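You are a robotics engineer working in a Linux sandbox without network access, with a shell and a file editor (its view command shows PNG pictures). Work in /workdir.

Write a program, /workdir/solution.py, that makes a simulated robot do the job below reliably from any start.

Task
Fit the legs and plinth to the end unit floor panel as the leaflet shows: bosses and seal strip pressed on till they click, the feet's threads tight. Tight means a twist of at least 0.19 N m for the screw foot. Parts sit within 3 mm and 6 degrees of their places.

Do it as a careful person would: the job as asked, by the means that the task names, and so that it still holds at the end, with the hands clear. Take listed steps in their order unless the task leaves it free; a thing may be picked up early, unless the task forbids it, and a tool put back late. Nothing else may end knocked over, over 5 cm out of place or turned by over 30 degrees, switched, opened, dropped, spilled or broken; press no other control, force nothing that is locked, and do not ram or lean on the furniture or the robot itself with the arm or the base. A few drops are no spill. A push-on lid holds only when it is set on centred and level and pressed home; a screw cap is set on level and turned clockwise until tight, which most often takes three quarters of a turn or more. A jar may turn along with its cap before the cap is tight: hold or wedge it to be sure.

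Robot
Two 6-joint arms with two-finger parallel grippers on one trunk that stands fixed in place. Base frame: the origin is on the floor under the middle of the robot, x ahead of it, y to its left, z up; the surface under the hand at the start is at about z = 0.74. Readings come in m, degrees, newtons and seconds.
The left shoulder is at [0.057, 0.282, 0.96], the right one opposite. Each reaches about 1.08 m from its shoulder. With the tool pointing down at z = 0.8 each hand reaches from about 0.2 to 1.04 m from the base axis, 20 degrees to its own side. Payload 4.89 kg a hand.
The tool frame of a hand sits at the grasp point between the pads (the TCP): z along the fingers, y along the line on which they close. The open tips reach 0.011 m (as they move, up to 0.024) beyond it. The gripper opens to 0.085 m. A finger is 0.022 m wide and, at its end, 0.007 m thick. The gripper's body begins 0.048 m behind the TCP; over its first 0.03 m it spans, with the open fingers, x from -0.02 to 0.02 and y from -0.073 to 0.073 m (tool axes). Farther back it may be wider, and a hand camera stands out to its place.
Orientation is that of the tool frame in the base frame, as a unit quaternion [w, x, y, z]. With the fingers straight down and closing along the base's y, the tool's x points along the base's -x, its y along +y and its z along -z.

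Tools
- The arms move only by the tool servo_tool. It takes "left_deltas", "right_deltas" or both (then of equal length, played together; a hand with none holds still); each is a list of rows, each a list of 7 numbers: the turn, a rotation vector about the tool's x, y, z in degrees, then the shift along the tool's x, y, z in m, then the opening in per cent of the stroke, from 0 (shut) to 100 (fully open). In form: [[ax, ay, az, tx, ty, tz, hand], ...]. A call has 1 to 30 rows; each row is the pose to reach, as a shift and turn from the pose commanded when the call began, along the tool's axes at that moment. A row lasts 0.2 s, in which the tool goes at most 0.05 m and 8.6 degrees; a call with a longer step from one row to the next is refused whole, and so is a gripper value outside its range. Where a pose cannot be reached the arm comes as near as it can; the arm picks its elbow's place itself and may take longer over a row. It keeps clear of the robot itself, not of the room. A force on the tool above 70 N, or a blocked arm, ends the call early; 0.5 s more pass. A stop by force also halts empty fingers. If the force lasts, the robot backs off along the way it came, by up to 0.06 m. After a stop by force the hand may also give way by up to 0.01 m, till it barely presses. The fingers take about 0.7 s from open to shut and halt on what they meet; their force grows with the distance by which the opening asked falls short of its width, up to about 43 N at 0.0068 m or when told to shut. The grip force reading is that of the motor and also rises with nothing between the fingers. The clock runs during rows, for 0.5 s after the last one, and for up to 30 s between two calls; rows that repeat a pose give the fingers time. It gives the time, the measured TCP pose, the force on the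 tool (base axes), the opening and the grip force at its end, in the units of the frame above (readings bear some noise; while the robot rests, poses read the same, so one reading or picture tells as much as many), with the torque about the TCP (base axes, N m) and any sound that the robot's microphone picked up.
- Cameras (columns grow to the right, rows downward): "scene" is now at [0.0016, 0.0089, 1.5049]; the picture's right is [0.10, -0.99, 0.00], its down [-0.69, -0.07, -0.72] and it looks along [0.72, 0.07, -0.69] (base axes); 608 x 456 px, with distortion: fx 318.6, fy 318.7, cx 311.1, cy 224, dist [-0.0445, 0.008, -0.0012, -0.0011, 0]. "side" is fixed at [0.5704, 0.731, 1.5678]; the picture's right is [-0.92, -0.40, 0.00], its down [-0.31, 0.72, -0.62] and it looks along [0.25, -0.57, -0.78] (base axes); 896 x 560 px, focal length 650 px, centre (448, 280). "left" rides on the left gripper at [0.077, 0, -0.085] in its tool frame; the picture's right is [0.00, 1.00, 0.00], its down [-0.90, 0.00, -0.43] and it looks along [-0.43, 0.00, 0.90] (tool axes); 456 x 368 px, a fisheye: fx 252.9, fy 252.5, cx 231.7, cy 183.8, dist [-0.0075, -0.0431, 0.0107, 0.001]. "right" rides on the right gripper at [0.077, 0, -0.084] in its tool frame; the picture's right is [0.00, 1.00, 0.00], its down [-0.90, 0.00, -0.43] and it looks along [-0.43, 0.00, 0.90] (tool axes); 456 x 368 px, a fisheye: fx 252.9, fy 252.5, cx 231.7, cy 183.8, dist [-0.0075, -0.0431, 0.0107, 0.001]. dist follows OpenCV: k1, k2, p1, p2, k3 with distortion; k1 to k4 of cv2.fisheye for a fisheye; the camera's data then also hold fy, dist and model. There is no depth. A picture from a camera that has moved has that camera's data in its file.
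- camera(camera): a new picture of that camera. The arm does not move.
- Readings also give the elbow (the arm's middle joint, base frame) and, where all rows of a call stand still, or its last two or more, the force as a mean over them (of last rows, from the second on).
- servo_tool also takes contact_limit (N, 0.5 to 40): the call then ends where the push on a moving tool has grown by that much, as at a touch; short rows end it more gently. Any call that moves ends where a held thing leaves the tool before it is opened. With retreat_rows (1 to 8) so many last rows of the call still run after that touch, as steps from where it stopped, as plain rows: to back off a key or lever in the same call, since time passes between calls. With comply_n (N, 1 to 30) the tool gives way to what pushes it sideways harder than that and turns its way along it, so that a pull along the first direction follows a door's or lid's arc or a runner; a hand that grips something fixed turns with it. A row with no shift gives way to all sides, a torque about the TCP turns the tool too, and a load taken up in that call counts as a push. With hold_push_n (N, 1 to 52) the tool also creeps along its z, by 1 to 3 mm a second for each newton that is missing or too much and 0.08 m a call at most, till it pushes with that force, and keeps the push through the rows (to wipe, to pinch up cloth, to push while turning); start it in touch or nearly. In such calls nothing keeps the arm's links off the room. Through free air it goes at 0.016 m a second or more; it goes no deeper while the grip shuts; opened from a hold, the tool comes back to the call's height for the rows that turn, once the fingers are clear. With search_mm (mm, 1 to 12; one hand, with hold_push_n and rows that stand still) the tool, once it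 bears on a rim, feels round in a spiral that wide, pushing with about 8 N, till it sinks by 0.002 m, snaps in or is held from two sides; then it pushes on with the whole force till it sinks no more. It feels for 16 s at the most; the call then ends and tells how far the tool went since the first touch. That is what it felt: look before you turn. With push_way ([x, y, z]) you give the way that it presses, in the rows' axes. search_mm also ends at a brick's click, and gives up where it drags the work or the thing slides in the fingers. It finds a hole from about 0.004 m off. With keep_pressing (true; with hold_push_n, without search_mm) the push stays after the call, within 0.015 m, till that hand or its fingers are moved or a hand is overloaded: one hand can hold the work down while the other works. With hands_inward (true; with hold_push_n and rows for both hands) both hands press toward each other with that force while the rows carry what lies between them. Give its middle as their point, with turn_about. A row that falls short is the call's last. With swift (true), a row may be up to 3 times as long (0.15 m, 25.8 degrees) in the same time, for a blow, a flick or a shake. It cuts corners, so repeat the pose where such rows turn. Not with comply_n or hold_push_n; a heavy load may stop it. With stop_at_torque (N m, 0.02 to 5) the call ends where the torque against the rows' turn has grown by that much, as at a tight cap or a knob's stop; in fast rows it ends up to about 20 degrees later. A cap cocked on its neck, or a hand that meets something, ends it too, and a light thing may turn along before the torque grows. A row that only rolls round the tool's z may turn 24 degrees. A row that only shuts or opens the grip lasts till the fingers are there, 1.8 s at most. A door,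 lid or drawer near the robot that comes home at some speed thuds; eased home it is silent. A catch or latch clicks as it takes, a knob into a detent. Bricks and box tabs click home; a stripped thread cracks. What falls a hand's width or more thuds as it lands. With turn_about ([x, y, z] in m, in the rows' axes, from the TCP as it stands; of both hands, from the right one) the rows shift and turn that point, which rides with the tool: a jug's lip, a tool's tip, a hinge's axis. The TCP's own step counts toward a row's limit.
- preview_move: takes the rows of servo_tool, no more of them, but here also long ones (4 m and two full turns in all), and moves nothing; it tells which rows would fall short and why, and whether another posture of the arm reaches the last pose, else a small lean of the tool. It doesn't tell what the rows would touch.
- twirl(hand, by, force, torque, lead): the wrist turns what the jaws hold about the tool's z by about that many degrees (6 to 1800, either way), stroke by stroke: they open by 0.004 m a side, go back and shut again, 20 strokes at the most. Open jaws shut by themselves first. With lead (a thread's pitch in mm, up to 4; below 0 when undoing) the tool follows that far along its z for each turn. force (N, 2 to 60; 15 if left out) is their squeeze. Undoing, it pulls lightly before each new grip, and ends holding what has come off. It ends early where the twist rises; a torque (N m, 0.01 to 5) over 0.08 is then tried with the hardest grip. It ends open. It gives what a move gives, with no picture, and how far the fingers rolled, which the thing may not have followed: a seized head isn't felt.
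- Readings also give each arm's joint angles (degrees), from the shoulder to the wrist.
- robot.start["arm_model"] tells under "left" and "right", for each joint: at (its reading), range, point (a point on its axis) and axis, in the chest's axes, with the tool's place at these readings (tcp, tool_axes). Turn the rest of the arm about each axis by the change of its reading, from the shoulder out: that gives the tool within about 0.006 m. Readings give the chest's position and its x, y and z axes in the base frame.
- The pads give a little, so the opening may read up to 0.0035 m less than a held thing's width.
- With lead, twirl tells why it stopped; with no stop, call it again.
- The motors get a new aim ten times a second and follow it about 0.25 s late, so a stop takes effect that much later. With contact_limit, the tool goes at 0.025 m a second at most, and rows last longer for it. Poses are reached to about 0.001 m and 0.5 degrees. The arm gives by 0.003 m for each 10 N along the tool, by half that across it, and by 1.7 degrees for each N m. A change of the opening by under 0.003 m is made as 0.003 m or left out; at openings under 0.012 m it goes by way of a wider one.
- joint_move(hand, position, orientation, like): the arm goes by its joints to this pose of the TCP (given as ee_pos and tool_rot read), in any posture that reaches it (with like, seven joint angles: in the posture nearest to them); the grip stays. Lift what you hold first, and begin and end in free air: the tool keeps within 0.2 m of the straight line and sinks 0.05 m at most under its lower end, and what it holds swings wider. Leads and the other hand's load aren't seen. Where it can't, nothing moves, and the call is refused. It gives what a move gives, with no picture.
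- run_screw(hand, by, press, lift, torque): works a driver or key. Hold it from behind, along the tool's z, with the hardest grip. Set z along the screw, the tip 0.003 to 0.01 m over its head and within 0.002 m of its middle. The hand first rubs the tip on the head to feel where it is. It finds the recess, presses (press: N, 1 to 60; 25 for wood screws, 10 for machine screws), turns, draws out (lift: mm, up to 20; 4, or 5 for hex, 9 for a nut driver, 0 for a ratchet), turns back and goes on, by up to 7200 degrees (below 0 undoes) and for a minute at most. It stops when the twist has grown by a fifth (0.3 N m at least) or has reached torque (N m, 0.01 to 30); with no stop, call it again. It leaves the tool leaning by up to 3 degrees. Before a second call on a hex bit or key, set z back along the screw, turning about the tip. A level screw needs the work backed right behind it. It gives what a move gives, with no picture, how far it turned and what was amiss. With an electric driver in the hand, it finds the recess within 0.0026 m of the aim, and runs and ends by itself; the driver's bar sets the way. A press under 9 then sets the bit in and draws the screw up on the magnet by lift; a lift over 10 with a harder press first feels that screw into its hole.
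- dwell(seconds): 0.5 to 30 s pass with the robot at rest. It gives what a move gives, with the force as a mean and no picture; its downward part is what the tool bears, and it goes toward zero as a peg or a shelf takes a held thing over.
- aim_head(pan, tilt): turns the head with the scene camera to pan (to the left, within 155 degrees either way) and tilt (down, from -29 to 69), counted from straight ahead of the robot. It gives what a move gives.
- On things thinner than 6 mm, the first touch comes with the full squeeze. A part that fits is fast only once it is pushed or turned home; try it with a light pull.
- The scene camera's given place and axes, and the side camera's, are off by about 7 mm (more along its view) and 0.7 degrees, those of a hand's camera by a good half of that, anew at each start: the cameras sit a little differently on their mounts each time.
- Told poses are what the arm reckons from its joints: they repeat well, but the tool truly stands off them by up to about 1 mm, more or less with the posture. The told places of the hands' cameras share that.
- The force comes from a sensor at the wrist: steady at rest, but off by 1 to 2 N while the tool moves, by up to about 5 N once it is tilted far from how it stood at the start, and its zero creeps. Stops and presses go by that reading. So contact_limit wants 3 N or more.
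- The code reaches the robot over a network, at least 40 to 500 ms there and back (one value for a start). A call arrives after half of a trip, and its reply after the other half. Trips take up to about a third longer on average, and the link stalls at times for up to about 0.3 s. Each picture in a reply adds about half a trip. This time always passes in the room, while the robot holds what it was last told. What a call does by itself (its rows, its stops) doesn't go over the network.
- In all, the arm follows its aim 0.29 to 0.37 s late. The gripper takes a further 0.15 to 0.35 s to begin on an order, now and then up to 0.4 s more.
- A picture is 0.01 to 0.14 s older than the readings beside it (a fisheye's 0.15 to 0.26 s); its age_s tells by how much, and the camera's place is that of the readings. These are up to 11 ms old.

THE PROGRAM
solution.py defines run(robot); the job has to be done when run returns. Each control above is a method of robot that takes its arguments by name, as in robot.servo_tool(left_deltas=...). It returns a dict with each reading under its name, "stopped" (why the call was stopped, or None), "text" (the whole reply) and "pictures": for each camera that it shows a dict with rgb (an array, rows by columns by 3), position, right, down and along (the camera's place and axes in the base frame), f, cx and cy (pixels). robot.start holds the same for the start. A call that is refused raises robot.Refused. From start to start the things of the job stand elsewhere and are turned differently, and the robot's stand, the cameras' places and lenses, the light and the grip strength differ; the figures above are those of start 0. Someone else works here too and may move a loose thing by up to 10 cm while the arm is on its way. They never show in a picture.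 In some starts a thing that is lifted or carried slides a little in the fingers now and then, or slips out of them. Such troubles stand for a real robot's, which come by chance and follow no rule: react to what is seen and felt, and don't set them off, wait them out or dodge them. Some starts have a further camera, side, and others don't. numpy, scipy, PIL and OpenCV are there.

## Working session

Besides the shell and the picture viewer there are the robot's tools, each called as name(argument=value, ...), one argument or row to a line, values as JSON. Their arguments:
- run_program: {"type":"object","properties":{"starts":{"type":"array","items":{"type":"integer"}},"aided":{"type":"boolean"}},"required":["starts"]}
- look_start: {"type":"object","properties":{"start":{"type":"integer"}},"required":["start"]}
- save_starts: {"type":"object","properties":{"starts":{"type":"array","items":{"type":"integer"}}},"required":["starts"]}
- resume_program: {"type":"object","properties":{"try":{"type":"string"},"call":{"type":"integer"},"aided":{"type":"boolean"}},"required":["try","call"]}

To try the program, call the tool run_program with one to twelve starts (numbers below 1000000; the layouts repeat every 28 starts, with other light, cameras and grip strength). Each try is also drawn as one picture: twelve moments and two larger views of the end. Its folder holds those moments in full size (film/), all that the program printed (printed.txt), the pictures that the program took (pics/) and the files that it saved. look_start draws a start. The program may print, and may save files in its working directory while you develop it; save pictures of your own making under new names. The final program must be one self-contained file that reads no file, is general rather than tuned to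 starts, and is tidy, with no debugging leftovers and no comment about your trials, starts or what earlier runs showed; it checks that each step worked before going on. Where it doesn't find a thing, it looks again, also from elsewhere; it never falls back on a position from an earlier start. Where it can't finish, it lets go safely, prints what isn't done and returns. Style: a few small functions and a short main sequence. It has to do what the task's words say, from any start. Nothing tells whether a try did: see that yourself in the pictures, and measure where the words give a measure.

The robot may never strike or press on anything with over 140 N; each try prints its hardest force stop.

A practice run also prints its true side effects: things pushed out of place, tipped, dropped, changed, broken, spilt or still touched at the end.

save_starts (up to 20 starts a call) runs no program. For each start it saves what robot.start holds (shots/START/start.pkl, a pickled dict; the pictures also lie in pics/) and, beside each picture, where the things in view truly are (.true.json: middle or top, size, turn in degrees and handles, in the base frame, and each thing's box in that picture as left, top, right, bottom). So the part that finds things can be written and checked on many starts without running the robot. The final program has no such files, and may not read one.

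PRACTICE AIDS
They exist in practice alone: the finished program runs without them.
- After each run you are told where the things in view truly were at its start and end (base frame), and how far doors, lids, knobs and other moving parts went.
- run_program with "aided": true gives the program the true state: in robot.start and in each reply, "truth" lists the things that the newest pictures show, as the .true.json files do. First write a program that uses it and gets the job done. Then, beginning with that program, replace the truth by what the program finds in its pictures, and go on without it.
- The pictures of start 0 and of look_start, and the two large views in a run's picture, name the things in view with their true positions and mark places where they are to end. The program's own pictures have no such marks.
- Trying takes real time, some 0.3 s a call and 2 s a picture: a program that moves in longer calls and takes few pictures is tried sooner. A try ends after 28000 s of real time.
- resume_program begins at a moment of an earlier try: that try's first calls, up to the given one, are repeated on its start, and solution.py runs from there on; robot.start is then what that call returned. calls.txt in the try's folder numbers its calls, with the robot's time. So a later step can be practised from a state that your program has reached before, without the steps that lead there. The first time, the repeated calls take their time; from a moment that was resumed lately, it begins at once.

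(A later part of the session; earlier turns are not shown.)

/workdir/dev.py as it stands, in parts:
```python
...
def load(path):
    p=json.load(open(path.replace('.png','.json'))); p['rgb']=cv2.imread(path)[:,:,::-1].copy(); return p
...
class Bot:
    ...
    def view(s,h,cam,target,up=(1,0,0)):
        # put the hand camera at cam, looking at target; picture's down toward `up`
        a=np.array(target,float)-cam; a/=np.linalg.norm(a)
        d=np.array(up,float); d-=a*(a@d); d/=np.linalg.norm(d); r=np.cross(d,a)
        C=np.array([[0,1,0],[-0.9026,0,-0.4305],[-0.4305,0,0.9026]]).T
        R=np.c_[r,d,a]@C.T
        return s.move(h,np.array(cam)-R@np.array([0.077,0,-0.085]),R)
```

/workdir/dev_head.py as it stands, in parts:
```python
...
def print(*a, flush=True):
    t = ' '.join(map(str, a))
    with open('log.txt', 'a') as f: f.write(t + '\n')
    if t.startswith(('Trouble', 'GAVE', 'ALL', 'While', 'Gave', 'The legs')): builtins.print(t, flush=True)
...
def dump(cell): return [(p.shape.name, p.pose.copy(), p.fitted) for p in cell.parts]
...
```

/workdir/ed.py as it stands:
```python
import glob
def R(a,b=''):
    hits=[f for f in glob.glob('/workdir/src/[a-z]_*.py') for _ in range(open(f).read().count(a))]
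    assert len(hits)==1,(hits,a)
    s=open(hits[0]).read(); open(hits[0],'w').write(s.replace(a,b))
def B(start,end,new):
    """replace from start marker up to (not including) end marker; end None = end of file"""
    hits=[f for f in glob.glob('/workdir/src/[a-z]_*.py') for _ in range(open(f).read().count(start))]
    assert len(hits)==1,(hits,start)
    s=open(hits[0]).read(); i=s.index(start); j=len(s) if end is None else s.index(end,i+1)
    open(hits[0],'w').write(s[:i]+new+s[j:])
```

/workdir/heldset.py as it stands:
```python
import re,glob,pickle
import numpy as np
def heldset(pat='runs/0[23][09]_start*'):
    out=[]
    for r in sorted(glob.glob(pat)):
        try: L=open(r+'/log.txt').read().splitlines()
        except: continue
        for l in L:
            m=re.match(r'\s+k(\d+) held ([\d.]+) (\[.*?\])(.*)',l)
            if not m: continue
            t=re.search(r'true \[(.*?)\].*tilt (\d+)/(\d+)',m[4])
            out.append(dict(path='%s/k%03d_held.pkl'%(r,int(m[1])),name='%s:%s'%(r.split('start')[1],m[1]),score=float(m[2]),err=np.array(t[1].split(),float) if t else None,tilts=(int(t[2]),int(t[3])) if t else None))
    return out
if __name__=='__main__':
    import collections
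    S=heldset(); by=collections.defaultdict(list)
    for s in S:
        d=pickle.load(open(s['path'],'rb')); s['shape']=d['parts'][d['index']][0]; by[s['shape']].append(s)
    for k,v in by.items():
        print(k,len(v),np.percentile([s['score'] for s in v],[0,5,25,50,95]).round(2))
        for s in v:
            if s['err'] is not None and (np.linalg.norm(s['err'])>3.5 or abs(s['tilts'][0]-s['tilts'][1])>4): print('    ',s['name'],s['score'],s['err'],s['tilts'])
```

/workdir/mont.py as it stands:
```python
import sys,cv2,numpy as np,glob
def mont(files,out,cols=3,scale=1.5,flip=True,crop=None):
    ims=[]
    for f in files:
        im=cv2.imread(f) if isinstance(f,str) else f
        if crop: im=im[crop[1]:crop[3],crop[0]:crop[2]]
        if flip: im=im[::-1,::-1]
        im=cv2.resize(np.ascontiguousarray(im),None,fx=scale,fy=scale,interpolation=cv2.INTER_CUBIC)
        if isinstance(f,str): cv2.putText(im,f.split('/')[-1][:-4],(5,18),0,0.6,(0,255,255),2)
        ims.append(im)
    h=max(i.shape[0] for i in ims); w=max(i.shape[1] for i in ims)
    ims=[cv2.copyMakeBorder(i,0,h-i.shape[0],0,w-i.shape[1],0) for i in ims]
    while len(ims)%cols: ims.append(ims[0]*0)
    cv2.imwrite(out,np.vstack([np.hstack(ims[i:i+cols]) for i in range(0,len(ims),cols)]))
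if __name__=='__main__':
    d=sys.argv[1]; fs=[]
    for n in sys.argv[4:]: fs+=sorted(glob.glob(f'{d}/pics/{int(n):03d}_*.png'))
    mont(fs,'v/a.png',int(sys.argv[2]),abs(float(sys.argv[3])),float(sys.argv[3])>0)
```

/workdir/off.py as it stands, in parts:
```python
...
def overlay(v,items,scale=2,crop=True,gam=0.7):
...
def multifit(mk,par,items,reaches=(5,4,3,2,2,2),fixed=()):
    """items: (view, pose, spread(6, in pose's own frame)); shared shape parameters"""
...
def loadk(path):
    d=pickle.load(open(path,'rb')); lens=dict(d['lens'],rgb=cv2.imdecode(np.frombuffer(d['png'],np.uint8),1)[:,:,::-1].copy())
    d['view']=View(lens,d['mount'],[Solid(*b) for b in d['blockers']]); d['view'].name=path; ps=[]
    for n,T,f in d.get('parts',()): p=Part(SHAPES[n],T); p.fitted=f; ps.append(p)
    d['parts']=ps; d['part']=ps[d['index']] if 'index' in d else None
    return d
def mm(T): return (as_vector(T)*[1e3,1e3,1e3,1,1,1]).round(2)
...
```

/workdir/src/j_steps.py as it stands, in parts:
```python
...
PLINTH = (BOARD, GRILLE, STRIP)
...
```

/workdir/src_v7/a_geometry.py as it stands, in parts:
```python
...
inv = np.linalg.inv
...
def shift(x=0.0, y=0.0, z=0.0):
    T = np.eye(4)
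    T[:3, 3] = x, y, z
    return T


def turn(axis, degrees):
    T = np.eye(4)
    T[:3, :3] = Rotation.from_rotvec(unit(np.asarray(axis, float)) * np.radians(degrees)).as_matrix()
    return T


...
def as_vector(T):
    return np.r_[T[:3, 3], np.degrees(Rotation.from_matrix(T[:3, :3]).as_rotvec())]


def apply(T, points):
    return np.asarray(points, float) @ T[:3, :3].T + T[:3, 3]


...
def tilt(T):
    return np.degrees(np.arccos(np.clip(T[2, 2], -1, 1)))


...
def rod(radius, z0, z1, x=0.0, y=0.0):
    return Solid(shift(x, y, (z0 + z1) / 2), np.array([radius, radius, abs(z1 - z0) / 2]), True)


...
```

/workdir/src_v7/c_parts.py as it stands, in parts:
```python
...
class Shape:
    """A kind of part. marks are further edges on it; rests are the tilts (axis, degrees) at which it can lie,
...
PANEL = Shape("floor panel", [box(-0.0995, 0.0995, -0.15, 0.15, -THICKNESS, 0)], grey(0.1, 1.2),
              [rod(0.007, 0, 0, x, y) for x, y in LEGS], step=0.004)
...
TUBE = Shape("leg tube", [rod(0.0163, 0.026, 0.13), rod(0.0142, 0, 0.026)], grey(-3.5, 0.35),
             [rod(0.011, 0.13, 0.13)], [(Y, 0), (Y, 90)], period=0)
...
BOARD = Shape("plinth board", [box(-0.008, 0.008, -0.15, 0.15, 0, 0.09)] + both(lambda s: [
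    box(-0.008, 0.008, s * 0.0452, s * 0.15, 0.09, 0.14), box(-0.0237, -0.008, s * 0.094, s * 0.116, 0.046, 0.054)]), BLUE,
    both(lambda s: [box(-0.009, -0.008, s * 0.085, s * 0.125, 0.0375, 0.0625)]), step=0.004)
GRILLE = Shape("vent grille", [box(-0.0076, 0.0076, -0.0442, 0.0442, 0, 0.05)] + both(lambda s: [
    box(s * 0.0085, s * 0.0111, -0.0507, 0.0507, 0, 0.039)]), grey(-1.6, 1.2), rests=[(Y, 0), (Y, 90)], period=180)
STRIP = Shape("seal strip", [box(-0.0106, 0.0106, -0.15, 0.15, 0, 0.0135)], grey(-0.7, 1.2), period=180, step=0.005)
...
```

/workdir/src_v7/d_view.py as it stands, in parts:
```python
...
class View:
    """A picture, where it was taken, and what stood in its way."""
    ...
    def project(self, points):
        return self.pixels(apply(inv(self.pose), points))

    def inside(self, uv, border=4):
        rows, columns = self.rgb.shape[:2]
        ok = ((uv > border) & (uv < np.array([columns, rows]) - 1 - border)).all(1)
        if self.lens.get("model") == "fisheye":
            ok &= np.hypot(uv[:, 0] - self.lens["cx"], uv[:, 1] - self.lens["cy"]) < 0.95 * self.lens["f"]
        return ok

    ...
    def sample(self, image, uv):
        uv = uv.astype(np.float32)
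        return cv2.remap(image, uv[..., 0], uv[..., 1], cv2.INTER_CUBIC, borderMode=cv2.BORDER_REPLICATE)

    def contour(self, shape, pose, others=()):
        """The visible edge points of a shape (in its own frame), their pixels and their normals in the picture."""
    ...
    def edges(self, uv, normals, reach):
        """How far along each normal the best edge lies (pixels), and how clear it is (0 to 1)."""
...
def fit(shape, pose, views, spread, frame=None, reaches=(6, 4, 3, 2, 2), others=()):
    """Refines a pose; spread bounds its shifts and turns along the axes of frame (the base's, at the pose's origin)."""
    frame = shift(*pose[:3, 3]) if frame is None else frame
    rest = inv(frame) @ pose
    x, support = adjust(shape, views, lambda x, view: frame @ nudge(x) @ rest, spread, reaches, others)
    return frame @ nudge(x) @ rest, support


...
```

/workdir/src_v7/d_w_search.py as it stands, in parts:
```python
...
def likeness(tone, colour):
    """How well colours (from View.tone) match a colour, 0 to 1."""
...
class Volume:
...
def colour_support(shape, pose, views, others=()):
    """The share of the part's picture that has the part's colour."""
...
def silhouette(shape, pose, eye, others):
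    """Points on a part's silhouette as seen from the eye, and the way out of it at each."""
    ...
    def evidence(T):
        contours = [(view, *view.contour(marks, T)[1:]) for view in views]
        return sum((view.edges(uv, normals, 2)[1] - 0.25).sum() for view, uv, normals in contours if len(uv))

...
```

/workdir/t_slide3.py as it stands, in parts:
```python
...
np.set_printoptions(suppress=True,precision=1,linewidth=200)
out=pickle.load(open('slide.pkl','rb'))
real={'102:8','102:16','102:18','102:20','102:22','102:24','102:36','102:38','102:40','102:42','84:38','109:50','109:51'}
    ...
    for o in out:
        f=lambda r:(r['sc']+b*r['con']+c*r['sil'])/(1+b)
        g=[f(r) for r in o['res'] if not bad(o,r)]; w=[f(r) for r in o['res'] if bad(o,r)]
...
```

View /workdir/v/a.png

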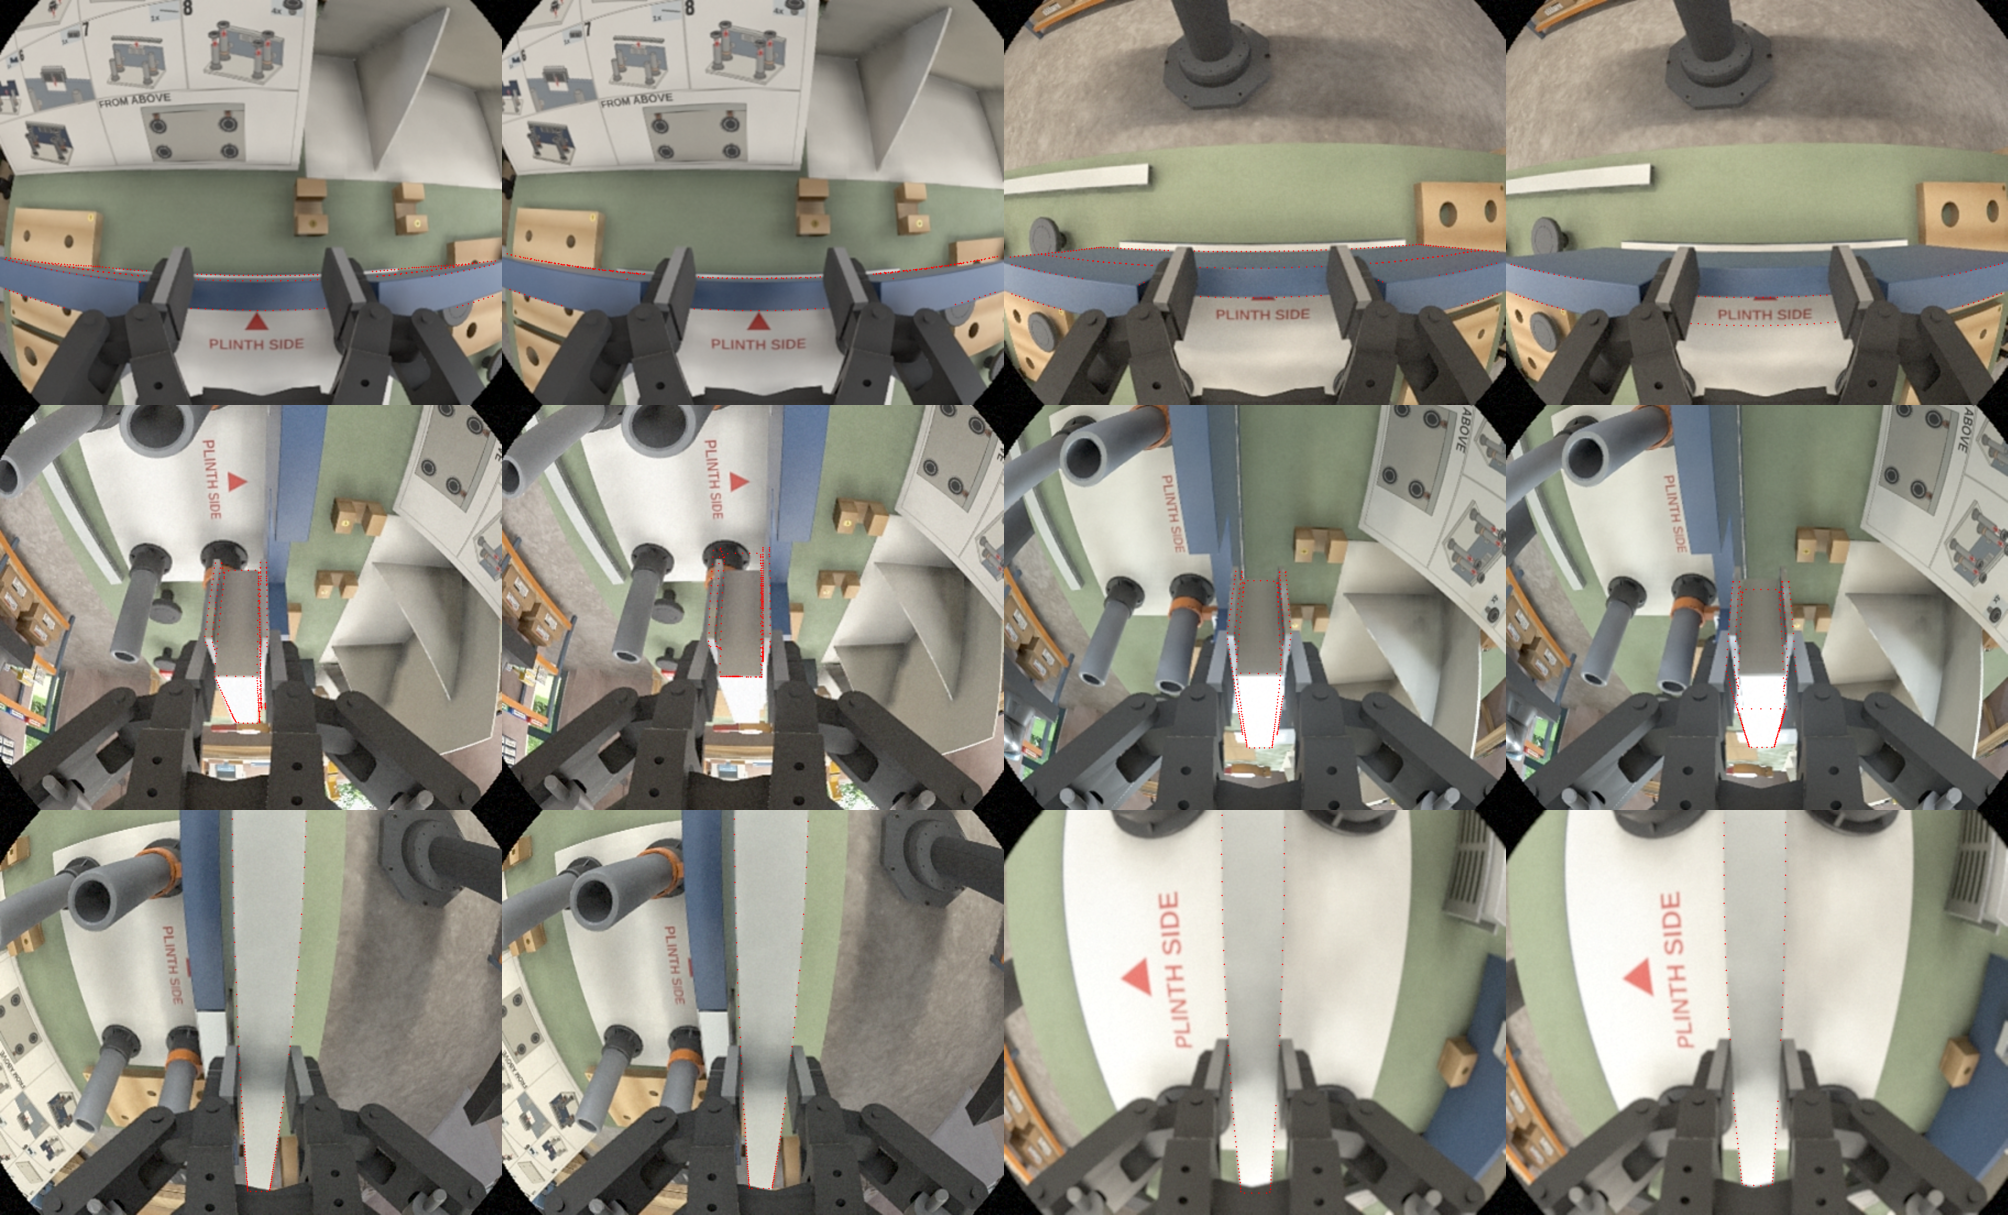

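```bash
cd /workdir && export OMP_NUM_THREADS=1 && grep -A22 "k6 held" runs/030_start102/log.txt | cut -c1-150; grep -A14 "k16 held" runs/030_start102/log.txt | cut -c1-150; grep -A12 "k36 held" runs/030_start102/log.txt | cut -c1-150
cat > t_slide5.py <<'E'
from t_slide import *
out=pickle.load(open('slide.pkl','rb'))
for o in out:
    d=loadk(o['path']); v=d['view']; sh=d['part'].shape
    for r in o['res']:
        pts,uv,n=v.contour(sh,r['pose'])
        if len(uv)<6: r['sc2']=r['con2']=0; continue
        w=1/np.array([len(x) for x in cKDTree(uv).query_ball_point(uv,7)]); w/=w.sum()
        e,c=v.edges(uv,n,2); r['sc2']=w@(np.minimum(c/.5,1)*np.exp(-.5*(e/.8)**2))
        a,b=(v.sample(v.rgb,(uv+s*n)[None])[0] for s in (1.5,-1.5)); st=np.linalg.norm(a-b,axis=1); r['con2']=w@(st/(st+6+.1*(a+b).mean(1)))
        r['col']=colour_support(sh,r['pose'],[View(v.lens,v.mount)],v.blockers)
pickle.dump(out,open('slide.pkl','wb'))
E
python3 t_slide5.py; sed -e "s/r\['sc'\]/r['sc2']/g; s/r\['con'\]/r['con2']/g" t_slide3.py > t_slide6.py; python3 t_slide6.py | grep -v "seal strip 0"
```

```text
  k6 held 0.76 [-0.5 -0.2 -0.0 -0.3 -0.9 0.1] | true [-0.3  1.   0.3]  tilt 0/0
  k7 assembly 0.85 [0.0 -0.3 0.0 0.0 0.0 0.0] | true [-0.5  1.1 -0.1] yaw 0 tilt 0/0
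   aim [0.0 0.0]
    touch [0.2 -0.4 13.3] [-0.1 0.0 1.3]
   aim [-1.0 0.3]
    touch [0.1 0.2 13.2] [-0.2 0.3 0.9]
   aim [1.0 -0.3]
    touch [-0.4 -0.6 13.3] [0.0 0.0 1.0]
   aim [-0.3 -1.0]
    touch [0.1 0.3 13.1] [0.1 0.7 1.0]
   aim [0.3 1.0]
    touch [-0.2 0.2 13.1] [-0.1 -0.1 1.0]
  k8 held 0.44 [1.5 -0.2 0.0 0.3 7.7 -0.0] | true [ 1.1  0.6 -1.1]  tilt 0/7
    SLID? 0.46 [-0.3 0.0 3.1 0.3 8.2 -0.1] | true [-1.   1.1  1.7]  tilt 0/8
    SLID? 0.59 [2.2 -0.0 2.3 0.3 2.8 -0.1] | true [-0.4  1.   1.3]  tilt 0/2
    SLID? 0.64 [3.6 -0.1 2.0 0.1 -0.7 0.0] | true [-0.3  1.   1.2]  tilt 0/0
  k9 assembly 0.88 [-0.5 0.1 0.3 0.0 -0.0 0.1] | true [ 0.   1.  -0.3] yaw 0 tilt 0/0
   aim [0.0 0.0]
    touch [0.8 0.1 1.0] [0.4 0.0 1.7]
    #98 211s servo_tool {'hold_push_n': 30, 'push_way': [0.15, -0.0, 0.99]}  heard: snap
   home 0 True [0.1 -0.2 -1.6] [-7.3 4.9 30.9]
  after k10 0.78 [-0.7 -0.2  0.3  0.1 -0.1 -0. ] | true [0.6 0.2 0.5]  tilt 0/0 t=217
== saved fit leg boss 2 step 3 call 103 t 217.3
  k16 held 0.46 [0.5 -0.1 0.0 -0.2 0.8 0.4] | true [ 4.5 -1.1 -8.3]  tilt 18/1
  k17 assembly 0.82 [-0.7 0.0 0.4 0.0 -0.0 -0.1] | true [ 1.   0.3 -0.9] yaw 0 tilt 0/0
   aim [0.0 0.0]
    touch [0.8 0.1 19.5] [-2.2 1.3 2.9]
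   aim [-1.0 0.3]
    touch [-0.3 0.5 18.5] [-2.0 0.5 2.3]
   aim [1.0 -0.3]
    touch [-0.7 0.5 18.3] [-1.1 0.3 1.1]
   aim [-0.3 -1.0]
    touch [1.1 -0.1 18.2] [-0.5 1.1 1.1]
   aim [0.3 1.0]
    touch [-1.3 -1.4 17.7] [-1.9 0.4 1.8]
  k18 held 0.51 [-0.2 -0.1 0.0 0.1 0.0 -0.1] | true [ 3.8 -0.6 -8.3]  tilt 14/0
  k19 assembly 0.80 [0.0 0.1 0.2 0.0 -0.0 0.0] | true [ 1.   0.2 -1. ] yaw 0 tilt 0/0
   aim [0.0 0.0]
  k36 held 0.66 [-1.5 -0.3 0.0 -0.6 2.2 0.0] | true [  1.3   0.3 -14.6]  tilt 1/2
  k37 assembly 0.70 [0.2 -0.1 0.1 0.0 -0.0 0.0] | true [-0.1  1.2 -0.4] yaw 0 tilt 0/0
   aim [0.0 0.0]
    touch [1.1 0.3 14.4] [0.5 0.3 1.0]
   aim [-1.0 0.3]
    touch [0.1 0.0 14.3] [0.6 -0.1 0.9]
   aim [1.0 -0.3]
    touch [0.5 -0.3 14.2] [0.8 -0.1 1.1]
   aim [-0.3 -1.0]
    touch [0.9 0.7 14.3] [0.9 -0.1 0.8]
   aim [0.3 1.0]
    touch [-0.0 -0.3 14.0] [0.2 -0.5 0.4]
  k38 held 0.67 [-0.8 -0.0 0.0 0.1 2.3 -0.0] | true [  1.8  -0.  -14.1]  tilt 1/2
0 0 real [16. 11.  7. -5.  1. -2. 16. 14.  6. 10. 10. 14. 12.]
      boss [-3.  4. 20.] |  tube [-2.  4. 15.] |  ring [-4.  1. 10.] | board [-12.  -5.  18.] | rille [-12.  -3.  15.] | strip [-11.  -7.  -1.] |  foot [ 1.  8. 16.]
1 0 real [15.  7.  6. -2.  1.  3. 10.  8.  7.  5.  6. 10.  7.]
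      boss [ 1.  4. 15.] |  tube [-3.  2.  9.] |  ring [-2.  1.  6.] | board [-8. -2. 16.] | rille [-8. -2. 12.] | strip [-7. -4. -1.] |  foot [ 1.  5. 11.]
2 0 real [14.  6.  6. -2.  1.  4.  7.  6.  7.  4.  5.  9.  5.]
      boss [ 2.  4. 14.] |  tube [-5.  1.  7.] |  ring [-2.  1.  5.] | board [-6. -1. 15.] | rille [-7. -2. 11.] | strip [-6. -3. -1.] |  foot [0. 4. 9.]
1 0.2 real [20.  8.  8. -0.  3.  7. 10.  8.  8.  5.  7. 14.  6.]
      boss [ 3.  7. 16.] |  tube [-3.  2. 10.] |  ring [-2.  2.  8.] | board [-8.  1. 18.] | rille [-7. -3. 13.] | strip [-7. -4. -1.] |  foot [ 1.  5. 12.]
1 0.4 real [23.  8.  9.  2.  4. 11.  9.  8.  8.  5.  7. 14.  5.]
      boss [ 5.  9. 16.] |  tube [-3.  2. 11.] |  ring [-1.  2.  9.] | board [-8.  5. 19.] | rille [-6. -3. 14.] | strip [-7. -4. -1.] |  foot [ 2.  5. 12.]
2 0.3 real [18.  7.  7.  0.  3.  8.  7.  6.  7.  4.  5. 11.  4.]
      boss [ 4.  7. 15.] |  tube [-4.  1.  8.] |  ring [-1.  2.  6.] | board [-7.  2. 17.] | rille [-6. -3. 12.] | strip [-6. -3. -1.] |  foot [1. 4. 9.]
0 0.4 real [34. 10. 12.  3. 11. 14. 16. 15.  7. 10. 13. 21.  8.]
      boss [ 4.  8. 19.] |  tube [-2.  4. 17.] |  ring [-2.  3. 17.] | board [-13.   9.  25.] | rille [-8. -3. 20.] | strip [-10.  -6.  -1.] |  foot [ 1. 10. 19.]
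1 0.6 real [25.  8. 11.  4.  6. 14.  9.  8.  9.  5.  8. 14.  4.]
      boss [ 7.  9. 16.] |  tube [-3.  2. 12.] |  ring [-1.  3. 12.] | board [-8.  5. 20.] | rille [-5. -3. 15.] | strip [-7. -3. -1.] |  foot [ 1.  5. 12.]
60:48 vent grille 0.51 0.54 0.27 [-6.3  0.5 -9.8 -0.   7.1  0.1] [-0.8 -0.  -5.7] nominal 0.53 0.48 0.22 [-1.2  2.8  0.5]
65:48 vent grille 0.74 0.63 0.40 [ 5.7  0.5  3.  -0.4  1.1 -0.2] [0.9 6.7 1.4] nominal 0.73 0.59 0.37 [ 0.  -0.9  2.7]
70:49 vent grille 0.71 0.64 0.14 [ 0.6  0.5 -4.7 -0.2 -3.7 -1.2] [-1.5 -1.  -4.8] nominal 0.50 0.53 0.26 [-1.4  2.5 -0.1]
105:48 plinth board 0.77 0.70 0.26 [ 8.9  0.1 -6.7  0.3 -1.4  0.3] [ -0.9   0.1 -10.6] nominal 0.55 0.63 0.24 [-0.2  0.9  1.2]
84:20 leg tube 0.64 0.63 0.15 [-3.6  0.4  3.1 -0.2  4.1 -0.1] [ 2.4 -1.9  3.9] nominal 0.65 0.61 0.15 [ 1.4 -1.4  1. ]
84:28 leg tube 0.58 0.62 0.31 [-0.7  0.2  0.9 -0.1  3.6 -0. ] [ 3.7 -1.8  0.9] nominal 0.64 0.57 0.36 [ 1.1 -0.9  0.3]
84:36 peg ring 0.79 0.74 0.69 [-3.5  0.2  0.1 -0.5  7.1 -0.7] [ 1.7 -0.4  4.8] nominal 0.71 0.71 0.75 [ 1.2 -0.3  1.9]
```

```bash
cd /workdir && export OMP_NUM_THREADS=1 && cp -r src src_v7b && cat > src/d_x_held.py <<'E'


# ---------------------------------------------------------------- how a part sits in the fingers

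SLIDES = np.stack(np.meshgrid(np.arange(-14, 15, 2), 0, np.arange(-8, 25, 2)), -1)[0] / 1000


def contrast(view, uv, normals, reach):
    """How strongly the picture changes across edge points, 0 to 1."""
    a, b = (view.sample(view.rgb, uv + side * normals) for side in (reach, -reach))
    step = np.linalg.norm(a - b, axis=-1)
    return step / (step + 6 + 0.1 * (a + b).mean(-1))


def agreement(shape, pose, view, colour):
    """How well a picture bears out a pose: by edges along the outline, and by a map of the colour within and beyond it."""
    _, uv, normals = view.contour(shape, pose)
    points, out = silhouette(shape, pose, view.pose[:3, 3], view.blockers)
    if min(len(uv), len(points)) < 6:
        return 0.0
    error, clear = view.edges(uv, normals, 2)
    edges = np.minimum(clear / 0.5, 1) * np.exp(-0.5 * (error / 0.8) ** 2) + contrast(view, uv[None], normals, 1.5)[0]
    within, beyond = (view.project(points + side * out) for side in (-0.0012, 0.0012))
    bounds = np.subtract(*view.sample(colour, np.array([within, beyond]))) * view.inside(within)
    crowds = cKDTree(uv).query_ball_point(uv, 7, return_length=True)
    return 0.5 * np.average(edges, weights=1 / crowds) + 0.25 * bounds.mean()


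def slid_poses(shape, view, tool, offset):
    """The likeliest poses of a part that has slid and tipped between the pads."""
    tips = np.arange(-28, 29, 4) if np.ptp(shape.points) < 0.1 else np.arange(-20, 21, 2)
    moves, scores = SLIDES.reshape(-1, 1, 3) @ tool[:3, :3].T, np.zeros((len(tips), *SLIDES.shape[:2]))
    for tip, table in zip(tips, scores):
        pose = tool @ turn(Y, tip) @ offset
        points, _, normals = view.contour(shape, pose)
        if len(points) >= 6:
            uv = view.project((apply(pose, points) + moves).reshape(-1, 3)).reshape(len(moves), -1, 2)
            table.flat = contrast(view, uv, normals, 3).mean(1)
    peaks = sorted(np.argwhere(scores == ndimage.maximum_filter(scores, 3)), key=lambda peak: -scores[tuple(peak)])
    return [tool @ shift(*SLIDES[j, k]) @ turn(Y, tips[i]) @ offset for i, j, k in peaks[:14]]


def held_offset(shape, view, tool, taken):
    """A part's pose in the tool's frame, from that in which it was taken. A slide counts only on clear evidence."""
    colour = cv2.blur(likeness(view.tone, shape.colour), (3, 3))
    best, _ = fit(shape, tool @ taken, [view], [0.004, 0.0005, 0.0001, 1, 0.03 if shape is STRIP else 5, 1], tool, (8, 6, 4, 3, 2, 2))
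    most = agreement(shape, best, view, colour)
    for start in slid_poses(shape, view, tool, taken):
        pose, _ = fit(shape, start, [view], [0.002, 0.0005, 0.002, 1, 3, 1], tool, (4, 3, 2, 2))
        slide = as_vector(inv(tool) @ pose @ inv(taken))
        doubt = (0.03 + 2.5 * np.linalg.norm(slide[:3]) + 0.001 * abs(slide[4])) * (2 if shape in PLINTH else 1)
        score = agreement(shape, pose, view, colour) - doubt
        if score > most:
            best, most = pose, score
    return inv(tool) @ best
E
python3 - <<'E'
from ed import *
R("PLINTH = (BOARD, GRILLE, STRIP)\n","")
R("KIT = {PANEL: 1,","PLINTH = (BOARD, GRILLE, STRIP)\nKIT = {PANEL: 1,")
E
cat > t_slide7.py <<'E'
from off import *
from heldset import heldset
import collections,time
rng=np.random.default_rng(1); M=collections.defaultdict(list)
for s in heldset():
    d=loadk(s['path']); v=d['view']; sh=d['part'].shape; tool=d['tool']; off=inv(tool)@d['nominal']
    c=(sh.points.min(0)+sh.points.max(0))/2
    true=apply(d['pose'],c)+s['err']/1000 if s['err'] is not None else apply(d['pose'],c); tt=s['tilts'][0] if s['tilts'] else tilt(d['pose'])
    def err(o): p=tool@o; return 1000*(true-apply(p,c)),tilt(p)-tt
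    o=held_offset(sh,v,tool,off); e,t=err(o); e0,t0=err(inv(tool)@d['pose'])
    sl=mm(o@inv(off))
    if np.abs(mm(o@inv(inv(tool)@d['pose']))).max()>0.05 and (np.linalg.norm(e)>2.8 or abs(t)>3 or np.linalg.norm(e0)>3): print(s['name'],sh.name,sl.round(1),'err',e.round(1),round(t),'was',e0.round(1),round(t0),flush=True)
    if s['name'].startswith('102') : continue
    a=rng.uniform(-1.3,1.3); m=rng.uniform(.004,.016); tip=rng.uniform(-15,15)*(0.5 if np.ptp(sh.points)>.1 else 1)
    S=shift(m*np.sin(a)*.85,0,m*np.cos(a))@turn(Y,tip)
    e2,t2=err(held_offset(sh,v,tool,inv(S)@o)); M[sh.name].append((np.linalg.norm(e2),abs(t2),np.linalg.norm(e),abs(t)))
for k,v in M.items():
    v=np.array(v); print(k,len(v),'slid: mm',np.percentile(v[:,0],[50,80,90,95]).round(1),'deg',np.percentile(v[:,1],[50,80,90,95]).round(1),'plain: mm',np.percentile(v[:,2],[50,90,100]).round(1),np.percentile(v[:,3],[50,90,100]).round(1))
E
timeout 570 python3 -u t_slide7.py
```

```text
70:36 peg ring [ 0.8  0.1 -1.6 -0.   3.8 -0. ] err [0.  1.4 1.7] 1 was [0.2 1.1 3.4] -2
102:16 leg boss [ 10.1  -0.2   6.4  -0.2 -19.5   0.1] err [-0.6  0.6 -0.2] 1 was [ 4.5 -1.1 -8.3] -17
102:18 leg boss [  8.1  -0.1   6.1   0.1 -14.9  -0.1] err [-0.5  0.8 -0.2] 0 was [ 3.8 -0.6 -8.3] -13
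102:20 leg boss [ 6.7 -0.   6.7 -0.2 -9.8  0.2] err [-1.9  1.1  0.4] -1 was [ 2.4 -0.1 -7.5] -10
102:22 leg boss [  8.3   0.    3.5  -0.1 -12.2   0.1] err [-0.2  0.9 -0.9] -1 was [-0.3 -1.7 -7.9] 10
102:24 leg boss [ 3.  -0.  -2.   0.2 -2.3 -0.2] err [ 1.2  0.4 -0.4] -4 was [-1.6  0.6 -1.5] -5
102:36 leg tube [-1.1 -0.1 17.  -0.7  1.2  0.1] err [0.5 0.1 2.4] 1 was [  1.3   0.3 -14.6] 1
102:38 leg tube [ 0.9  0.  16.   0.   0.8 -0. ] err [1.3 0.  2. ] 0 was [  1.8   0.  -14.1] 1
102:40 leg tube [ 0.5  0.  17.2  0.   1.4 -0. ] err [-0.6  0.7  3.2] 1 was [  1.7   0.  -14. ] 3
102:42 leg tube [ 3.2 -0.  16.9  0.3  0.6 -0. ] err [0.9 0.5 1.1] 1 was [  1.1   0.4 -16.2] 3
109:50 vent grille [ 0.1 -0.3 -2.   0.3 -0.2 -0.3] err [ 0.1  1.3 -0.6] 0 was [-0.3  4.1  0. ] 0
109:51 vent grille [ 2.4  0.  -2.5 -0.1  0.2 -0.1] err [ 0.3 -0.1 -0.7] 0 was [-0.1  3.4  0. ] 1
84:38 peg ring [  5.5  -0.    3.4   0.6 -17.5  -0.2] err [2.  0.1 3. ] -1 was [4.9 0.  4.7] -13
```

```bash
cd /workdir && export OMP_NUM_THREADS=1 && sed -i 's/^for s in heldset():/for s in heldset()[::2]:/' t_slide7.py && timeout 570 python3 -u t_slide7.py | tail -8
```

```text
109:51 vent grille [ 2.4  0.  -2.5 -0.1  0.2 -0.1] err [ 0.3 -0.1 -0.7] 0 was [-0.1  3.4  0. ] 1
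leg boss 46 slid: mm [1.2 1.7 2.1 2.4] deg [0.8 1.2 1.5 1.9] plain: mm [1.1 1.7 2.2] [0.8 1.5 3.1]
leg tube 45 slid: mm [2.8 4.8 6.4 7.4] deg [2.7 3.9 5.  5.9] plain: mm [0.8 1.5 2.2] [0.4 0.6 1.2]
peg ring 31 slid: mm [2.  2.8 3.1 3.4] deg [0.9 2.3 3.1 4.8] plain: mm [1.7 2.4 3.3] [0.7 1.7 2.3]
vent grille 22 slid: mm [1.2 2.3 7.4 7.7] deg [0.5 1.  2.1 2.5] plain: mm [1.2 2.3 2.8] [0.5 0.9 2.8]
seal strip 21 slid: mm [ 4.   7.2  8.2 10.3] deg [0.2 0.5 0.5 0.7] plain: mm [0.  1.  2.8] [0.  0.2 0.4]
screw foot 33 slid: mm [1.2 1.9 4.2 5.3] deg [ 0.4  1.9  8.8 11.7] plain: mm [0.8 1.5 1.8] [0.2 0.6 0.9]
plinth board 13 slid: mm [1.2 1.5 2.2 3.6] deg [0.4 0.6 0.6 0.8] plain: mm [0.9 1.4 2.2] [0.4 0.9 1.2]
```

```bash
cd /workdir && export OMP_NUM_THREADS=1 && cat > t_slide8.py <<'E'
from off import *
from heldset import heldset
rng=np.random.default_rng(1)
for s in heldset()[::3]:
    d=pickle.load(open(s['path'],'rb'))
    if d['parts'][d['index']][0]!='leg tube' or s['name'].startswith('102'): continue
    d=loadk(s['path']); v=d['view']; sh=d['part'].shape; tool=d['tool']; o=inv(tool)@d['pose']
    a=rng.uniform(-1.3,1.3); m=rng.uniform(.004,.016); tip=rng.uniform(-7,7)
    S=shift(m*np.sin(a)*.85,0,m*np.cos(a))@turn(Y,tip); taken=inv(S)@o
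    col=cv2.blur(likeness(v.tone,sh.colour),(3,3))
    p0,_=fit(sh,tool@taken,[v],[0.004, 0.0005, 0.0001, 1,5, 1], tool, (8, 6, 4, 3, 2, 2))
    c=[fit(sh,T,[v],[0.002, 0.0005, 0.002, 1, 3, 1], tool, (4, 3, 2, 2))[0] for T in slid_poses(sh,v,tool,taken)]
    b=max(c,key=lambda p:agreement(sh,p,v,col)); e=lambda p:mm(inv(tool)@p@inv(o))[[0,2,4]].round(1)
    print(s['name'],'slide',mm(S)[[0,2,4]].round(1),'true %.2f'%agreement(sh,d['pose'],v,col),'nominal %.2f'%agreement(sh,p0,v,col),e(p0),'best %.2f'%agreement(sh,b,v,col),e(b))
E
python3 t_slide8.py
```

```text
57:26 slide [ 0.4 15.4 -5. ] true 0.74 nominal 0.54 [ -4.2 -15.3   6. ] best 0.69 [-2.3  1.4  3.4]
59:18 slide [ 6.   3.  -1.1] true 0.72 nominal 0.63 [-2.6 -2.9  1.7] best 0.68 [-2.8  2.2  3.8]
59:30 slide [5.7 5.9 0.7] true 0.69 nominal 0.58 [-1.6 -5.7  1.5] best 0.66 [-1.2  1.9  2.4]
60:18 slide [-10.4   4.4   0.5] true 0.75 nominal 0.45 [10.  -4.  -1.8] best 0.68 [-3.3  2.5  4.3]
60:30 slide [-4.9 12.2 -2.8] true 0.69 nominal 0.50 [  4.2 -12.3   2.3] best 0.75 [-2.4  1.8  4.1]
61:18 slide [-0.6  5.6 -1.4] true 0.81 nominal 0.66 [-0.5 -5.6  1. ] best 0.69 [-5.2  4.3  5. ]
61:30 slide [-4.2  5.1  3.5] true 0.71 nominal 0.56 [ 3.7 -5.  -1.1] best 0.77 [-1.3  1.5  0.4]
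62:22 slide [-4.5  8.3  6.7] true 0.78 nominal 0.53 [ 5.  -8.1 -1.7] best 0.79 [-0.3  0.2  0.1]
65:18 slide [10.1  4.6  0.6] true 0.75 nominal 0.48 [-8.8 -3.7  4.9] best 0.64 [-5.8  4.9  5.3]
65:30 slide [-2.8  5.   6.6] true 0.70 nominal 0.58 [ 3.6 -4.9 -1. ] best 0.73 [-1.8  2.   0.6]
66:18 slide [0.2 5.4 1.7] true 0.69 nominal 0.62 [-0.8 -5.4  1.1] best 0.65 [-2.7  2.1  3.9]
66:30 slide [6.4 8.5 5.8] true 0.69 nominal 0.51 [-2.9 -8.3  2.5] best 0.64 [-3.5  5.5  4.4]
67:28 slide [-8.2  3.8 -0.6] true 0.76 nominal 0.54 [ 3.9 -4.   1.8] best 0.67 [-5.2  4.3  5.3]
68:24 slide [-9.   4.9  4.9] true 0.71 nominal 0.46 [11.  -4.2 -4.7] best 0.75 [-1.3  1.6  0.4]
69:18 slide [1.4 6.9 4.8] true 0.75 nominal 0.62 [ 0.4 -6.9  0.8] best 0.70 [-5.4  4.2  4.6]
69:30 slide [ 0.2 10.1  3.5] true 0.69 nominal 0.55 [  2.7 -10.1   0.2] best 0.62 [-4.7  6.3  3.5]
70:26 slide [-9.3  8.4  2.6] true 0.73 nominal 0.52 [ 9.3 -7.8 -3.5] best 0.74 [-2.7  2.2  4. ]
71:26 slide [3.6 4.6 4.2] true 0.73 nominal 0.63 [-1.2 -4.6  1.2] best 0.69 [-2.6  1.8  4.2]
101:26 slide [-3.   3.5  5. ] true 0.73 nominal 0.61 [ 2.1 -3.4 -0.6] best 0.69 [ 0.5 -0.4  1.2]
103:18 slide [10.   8.6 -0.4] true 0.82 nominal 0.53 [-9.4 -7.6  5.6] best 0.74 [-3.1  2.1  3.7]
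103:30 slide [-1.9  3.4  2. ] true 0.75 nominal 0.64 [ 1.8 -3.4 -0.5] best 0.71 [ 0.2 -0.1  1.5]
104:26 slide [ 6.4 11.8 -3. ] true 0.63 nominal 0.52 [ -6.6 -11.2   4.7] best 0.57 [-6.5  9.1  4.8]
105:20 slide [-6.7  8.6  4.3] true 0.76 nominal 0.54 [ 9.4 -8.2 -3.5] best 0.77 [-3.6  2.9  3.6]
105:32 slide [ 4.6  2.1 -0.2] true 0.72 nominal 0.60 [-3.3 -1.9  2. ] best 0.70 [-0.7  0.8  2.8]
107:22 slide [6.6 4.7 1.2] true 0.74 nominal 0.53 [-7.4 -4.2  4.2] best 0.72 [-2.   1.3  3.8]
108:24 slide [-9.7  4.   5.9] true 0.79 nominal 0.57 [ 8.6 -3.2 -4.4] best 0.74 [-1.4  1.4  0.7]
109:26 slide [9.3 9.7 2.2] true 0.69 nominal 0.55 [-9.3 -8.7  5.8] best 0.68 [-2.9  2.   3.4]
110:20 slide [-6.9 10.4 -4. ] true 0.70 nominal 0.43 [  4.4 -10.7   2.1] best 0.70 [-3.9  3.9  4.2]
110:32 slide [3.1 3.1 4.6] true 0.61 nominal 0.58 [-1.6 -3.   1.1] best 0.60 [-1.5  2.6  3.2]
111:20 slide [-5.5  5.5 -2.6] true 0.79 nominal 0.56 [ 4.9 -5.6  1.2] best 0.74 [-1.5  1.1  3.6]
111:32 slide [ 2.5  5.4 -1.4] true 0.76 nominal 0.60 [-1.  -5.4  1.1] best 0.64 [-2.6  4.8  3.3]
84:28 slide [-5.8  2.  -1.1] true 0.66 nominal 0.60 [ 2.3 -2.3  2.6] best 0.72 [-2.9  2.3  4.8]
91:26 slide [-8.4  6.  -1.7] true 0.72 nominal 0.54 [ 7.7 -6.2  1. ] best 0.71 [-2.5  2.3  0.9]
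```

```bash
cd /workdir && export OMP_NUM_THREADS=1 && cat > t_slide9.py <<'E'
from off import *
from heldset import heldset
items=[]
for s in heldset():
    d=pickle.load(open(s['path'],'rb'))
    if d['parts'][d['index']][0]!='leg tube' or s['name'].startswith('102') or s['err'] is None: continue
    d=loadk(s['path']); items.append((d['view'],d['pose'],[.0005,.0005,.00005,.3,.3,.01]))
print(len(items))
def mk(p): return Shape('t',[rod(p['r'],p['z1'],p['top']-0.002),rod(p['rt'],p['top']-0.002,p['top']),rod(p['r2'],0,p['z1'])],TUBE.colour,[rod(p['ri'],p['top'],p['top'])],period=0)
def mk(p): return Shape('t',[rod(p['r'],p['z1'],p['top']),rod(p['r2'],0,p['z1'])],TUBE.colour,[rod(p['ri'],p['top'],p['top'])],period=0)
import io,contextlib
for k in range(3):
    f=io.StringIO()
    with contextlib.redirect_stdout(f): sh,Ts=multifit(mk,dict(r=.0163,z1=.026,top=.13,r2=.0142,ri=.011),items[k::3])
    print(f.getvalue().splitlines()[0])
ims=[overlay(items[i][0],[(TUBE,items[i][1])],scale=4)[:640,:400] for i in (0,10,20,30,45)]
h=max(i.shape[0] for i in ims)
cv2.imwrite('v/a.png',np.hstack([cv2.copyMakeBorder(i,0,h-i.shape[0],0,0,0) for i in ims]))
E
python3 t_slide9.py
```

```text
91
med 0.26 {'r': 16.31, 'z1': 25.62, 'top': 129.71, 'r2': 14.48, 'ri': 10.99}
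med 0.24 {'r': 16.32, 'z1': 25.5, 'top': 129.73, 'r2': 14.44, 'ri': 11.01}
med 0.26 {'r': 16.31, 'z1': 25.7, 'top': 129.75, 'r2': 14.47, 'ri': 10.98}
```

View /workdir/v/a.png

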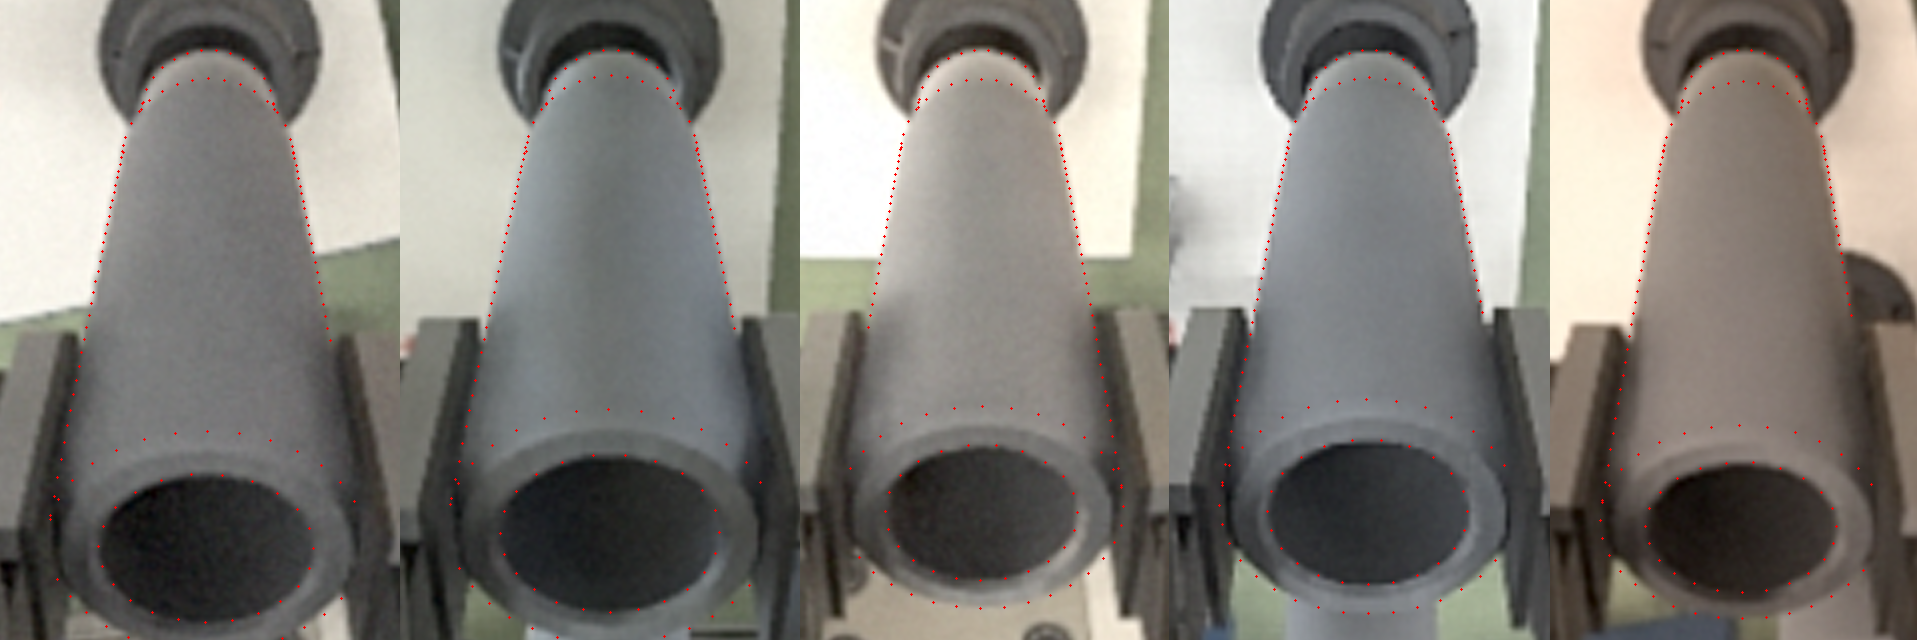

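```bash
cd /workdir && export OMP_NUM_THREADS=1 && python3 - <<'E'
s=open('t_slide9.py').read()
s=s.replace("def mk(p): return Shape('t',[rod(p['r'],p['z1'],p['top']),rod(p['r2'],0,p['z1'])],TUBE.colour,[rod(p['ri'],p['top'],p['top'])],period=0)\n","def mk(p): return Shape('t',[rod(p['r'],p['z1'],p['c']),rod(p['rt'],p['c'],p['top']),rod(p['r2'],0,p['z1'])],TUBE.colour,[rod(p['ri'],p['top'],p['top'])],period=0)\n")
s=s.replace("dict(r=.0163,","dict(c=.128,rt=.015,r=.0163,").replace("[(TUBE,items[i][1])]","[(sh,items[i][1])]")
open('t_slide9.py','w').write(s)
E
python3 t_slide9.py
```

```text
91
med 0.36 {'c': 129.72, 'rt': 14.9, 'r': 16.3, 'z1': 25.68, 'top': 130.02, 'r2': 14.47, 'ri': 11.0}
med 0.35 {'c': 129.83, 'rt': 14.9, 'r': 16.32, 'z1': 25.56, 'top': 130.06, 'r2': 14.44, 'ri': 11.0}
med 0.32 {'c': 129.84, 'rt': 14.87, 'r': 16.31, 'z1': 25.7, 'top': 130.78, 'r2': 14.48, 'ri': 11.0}
```

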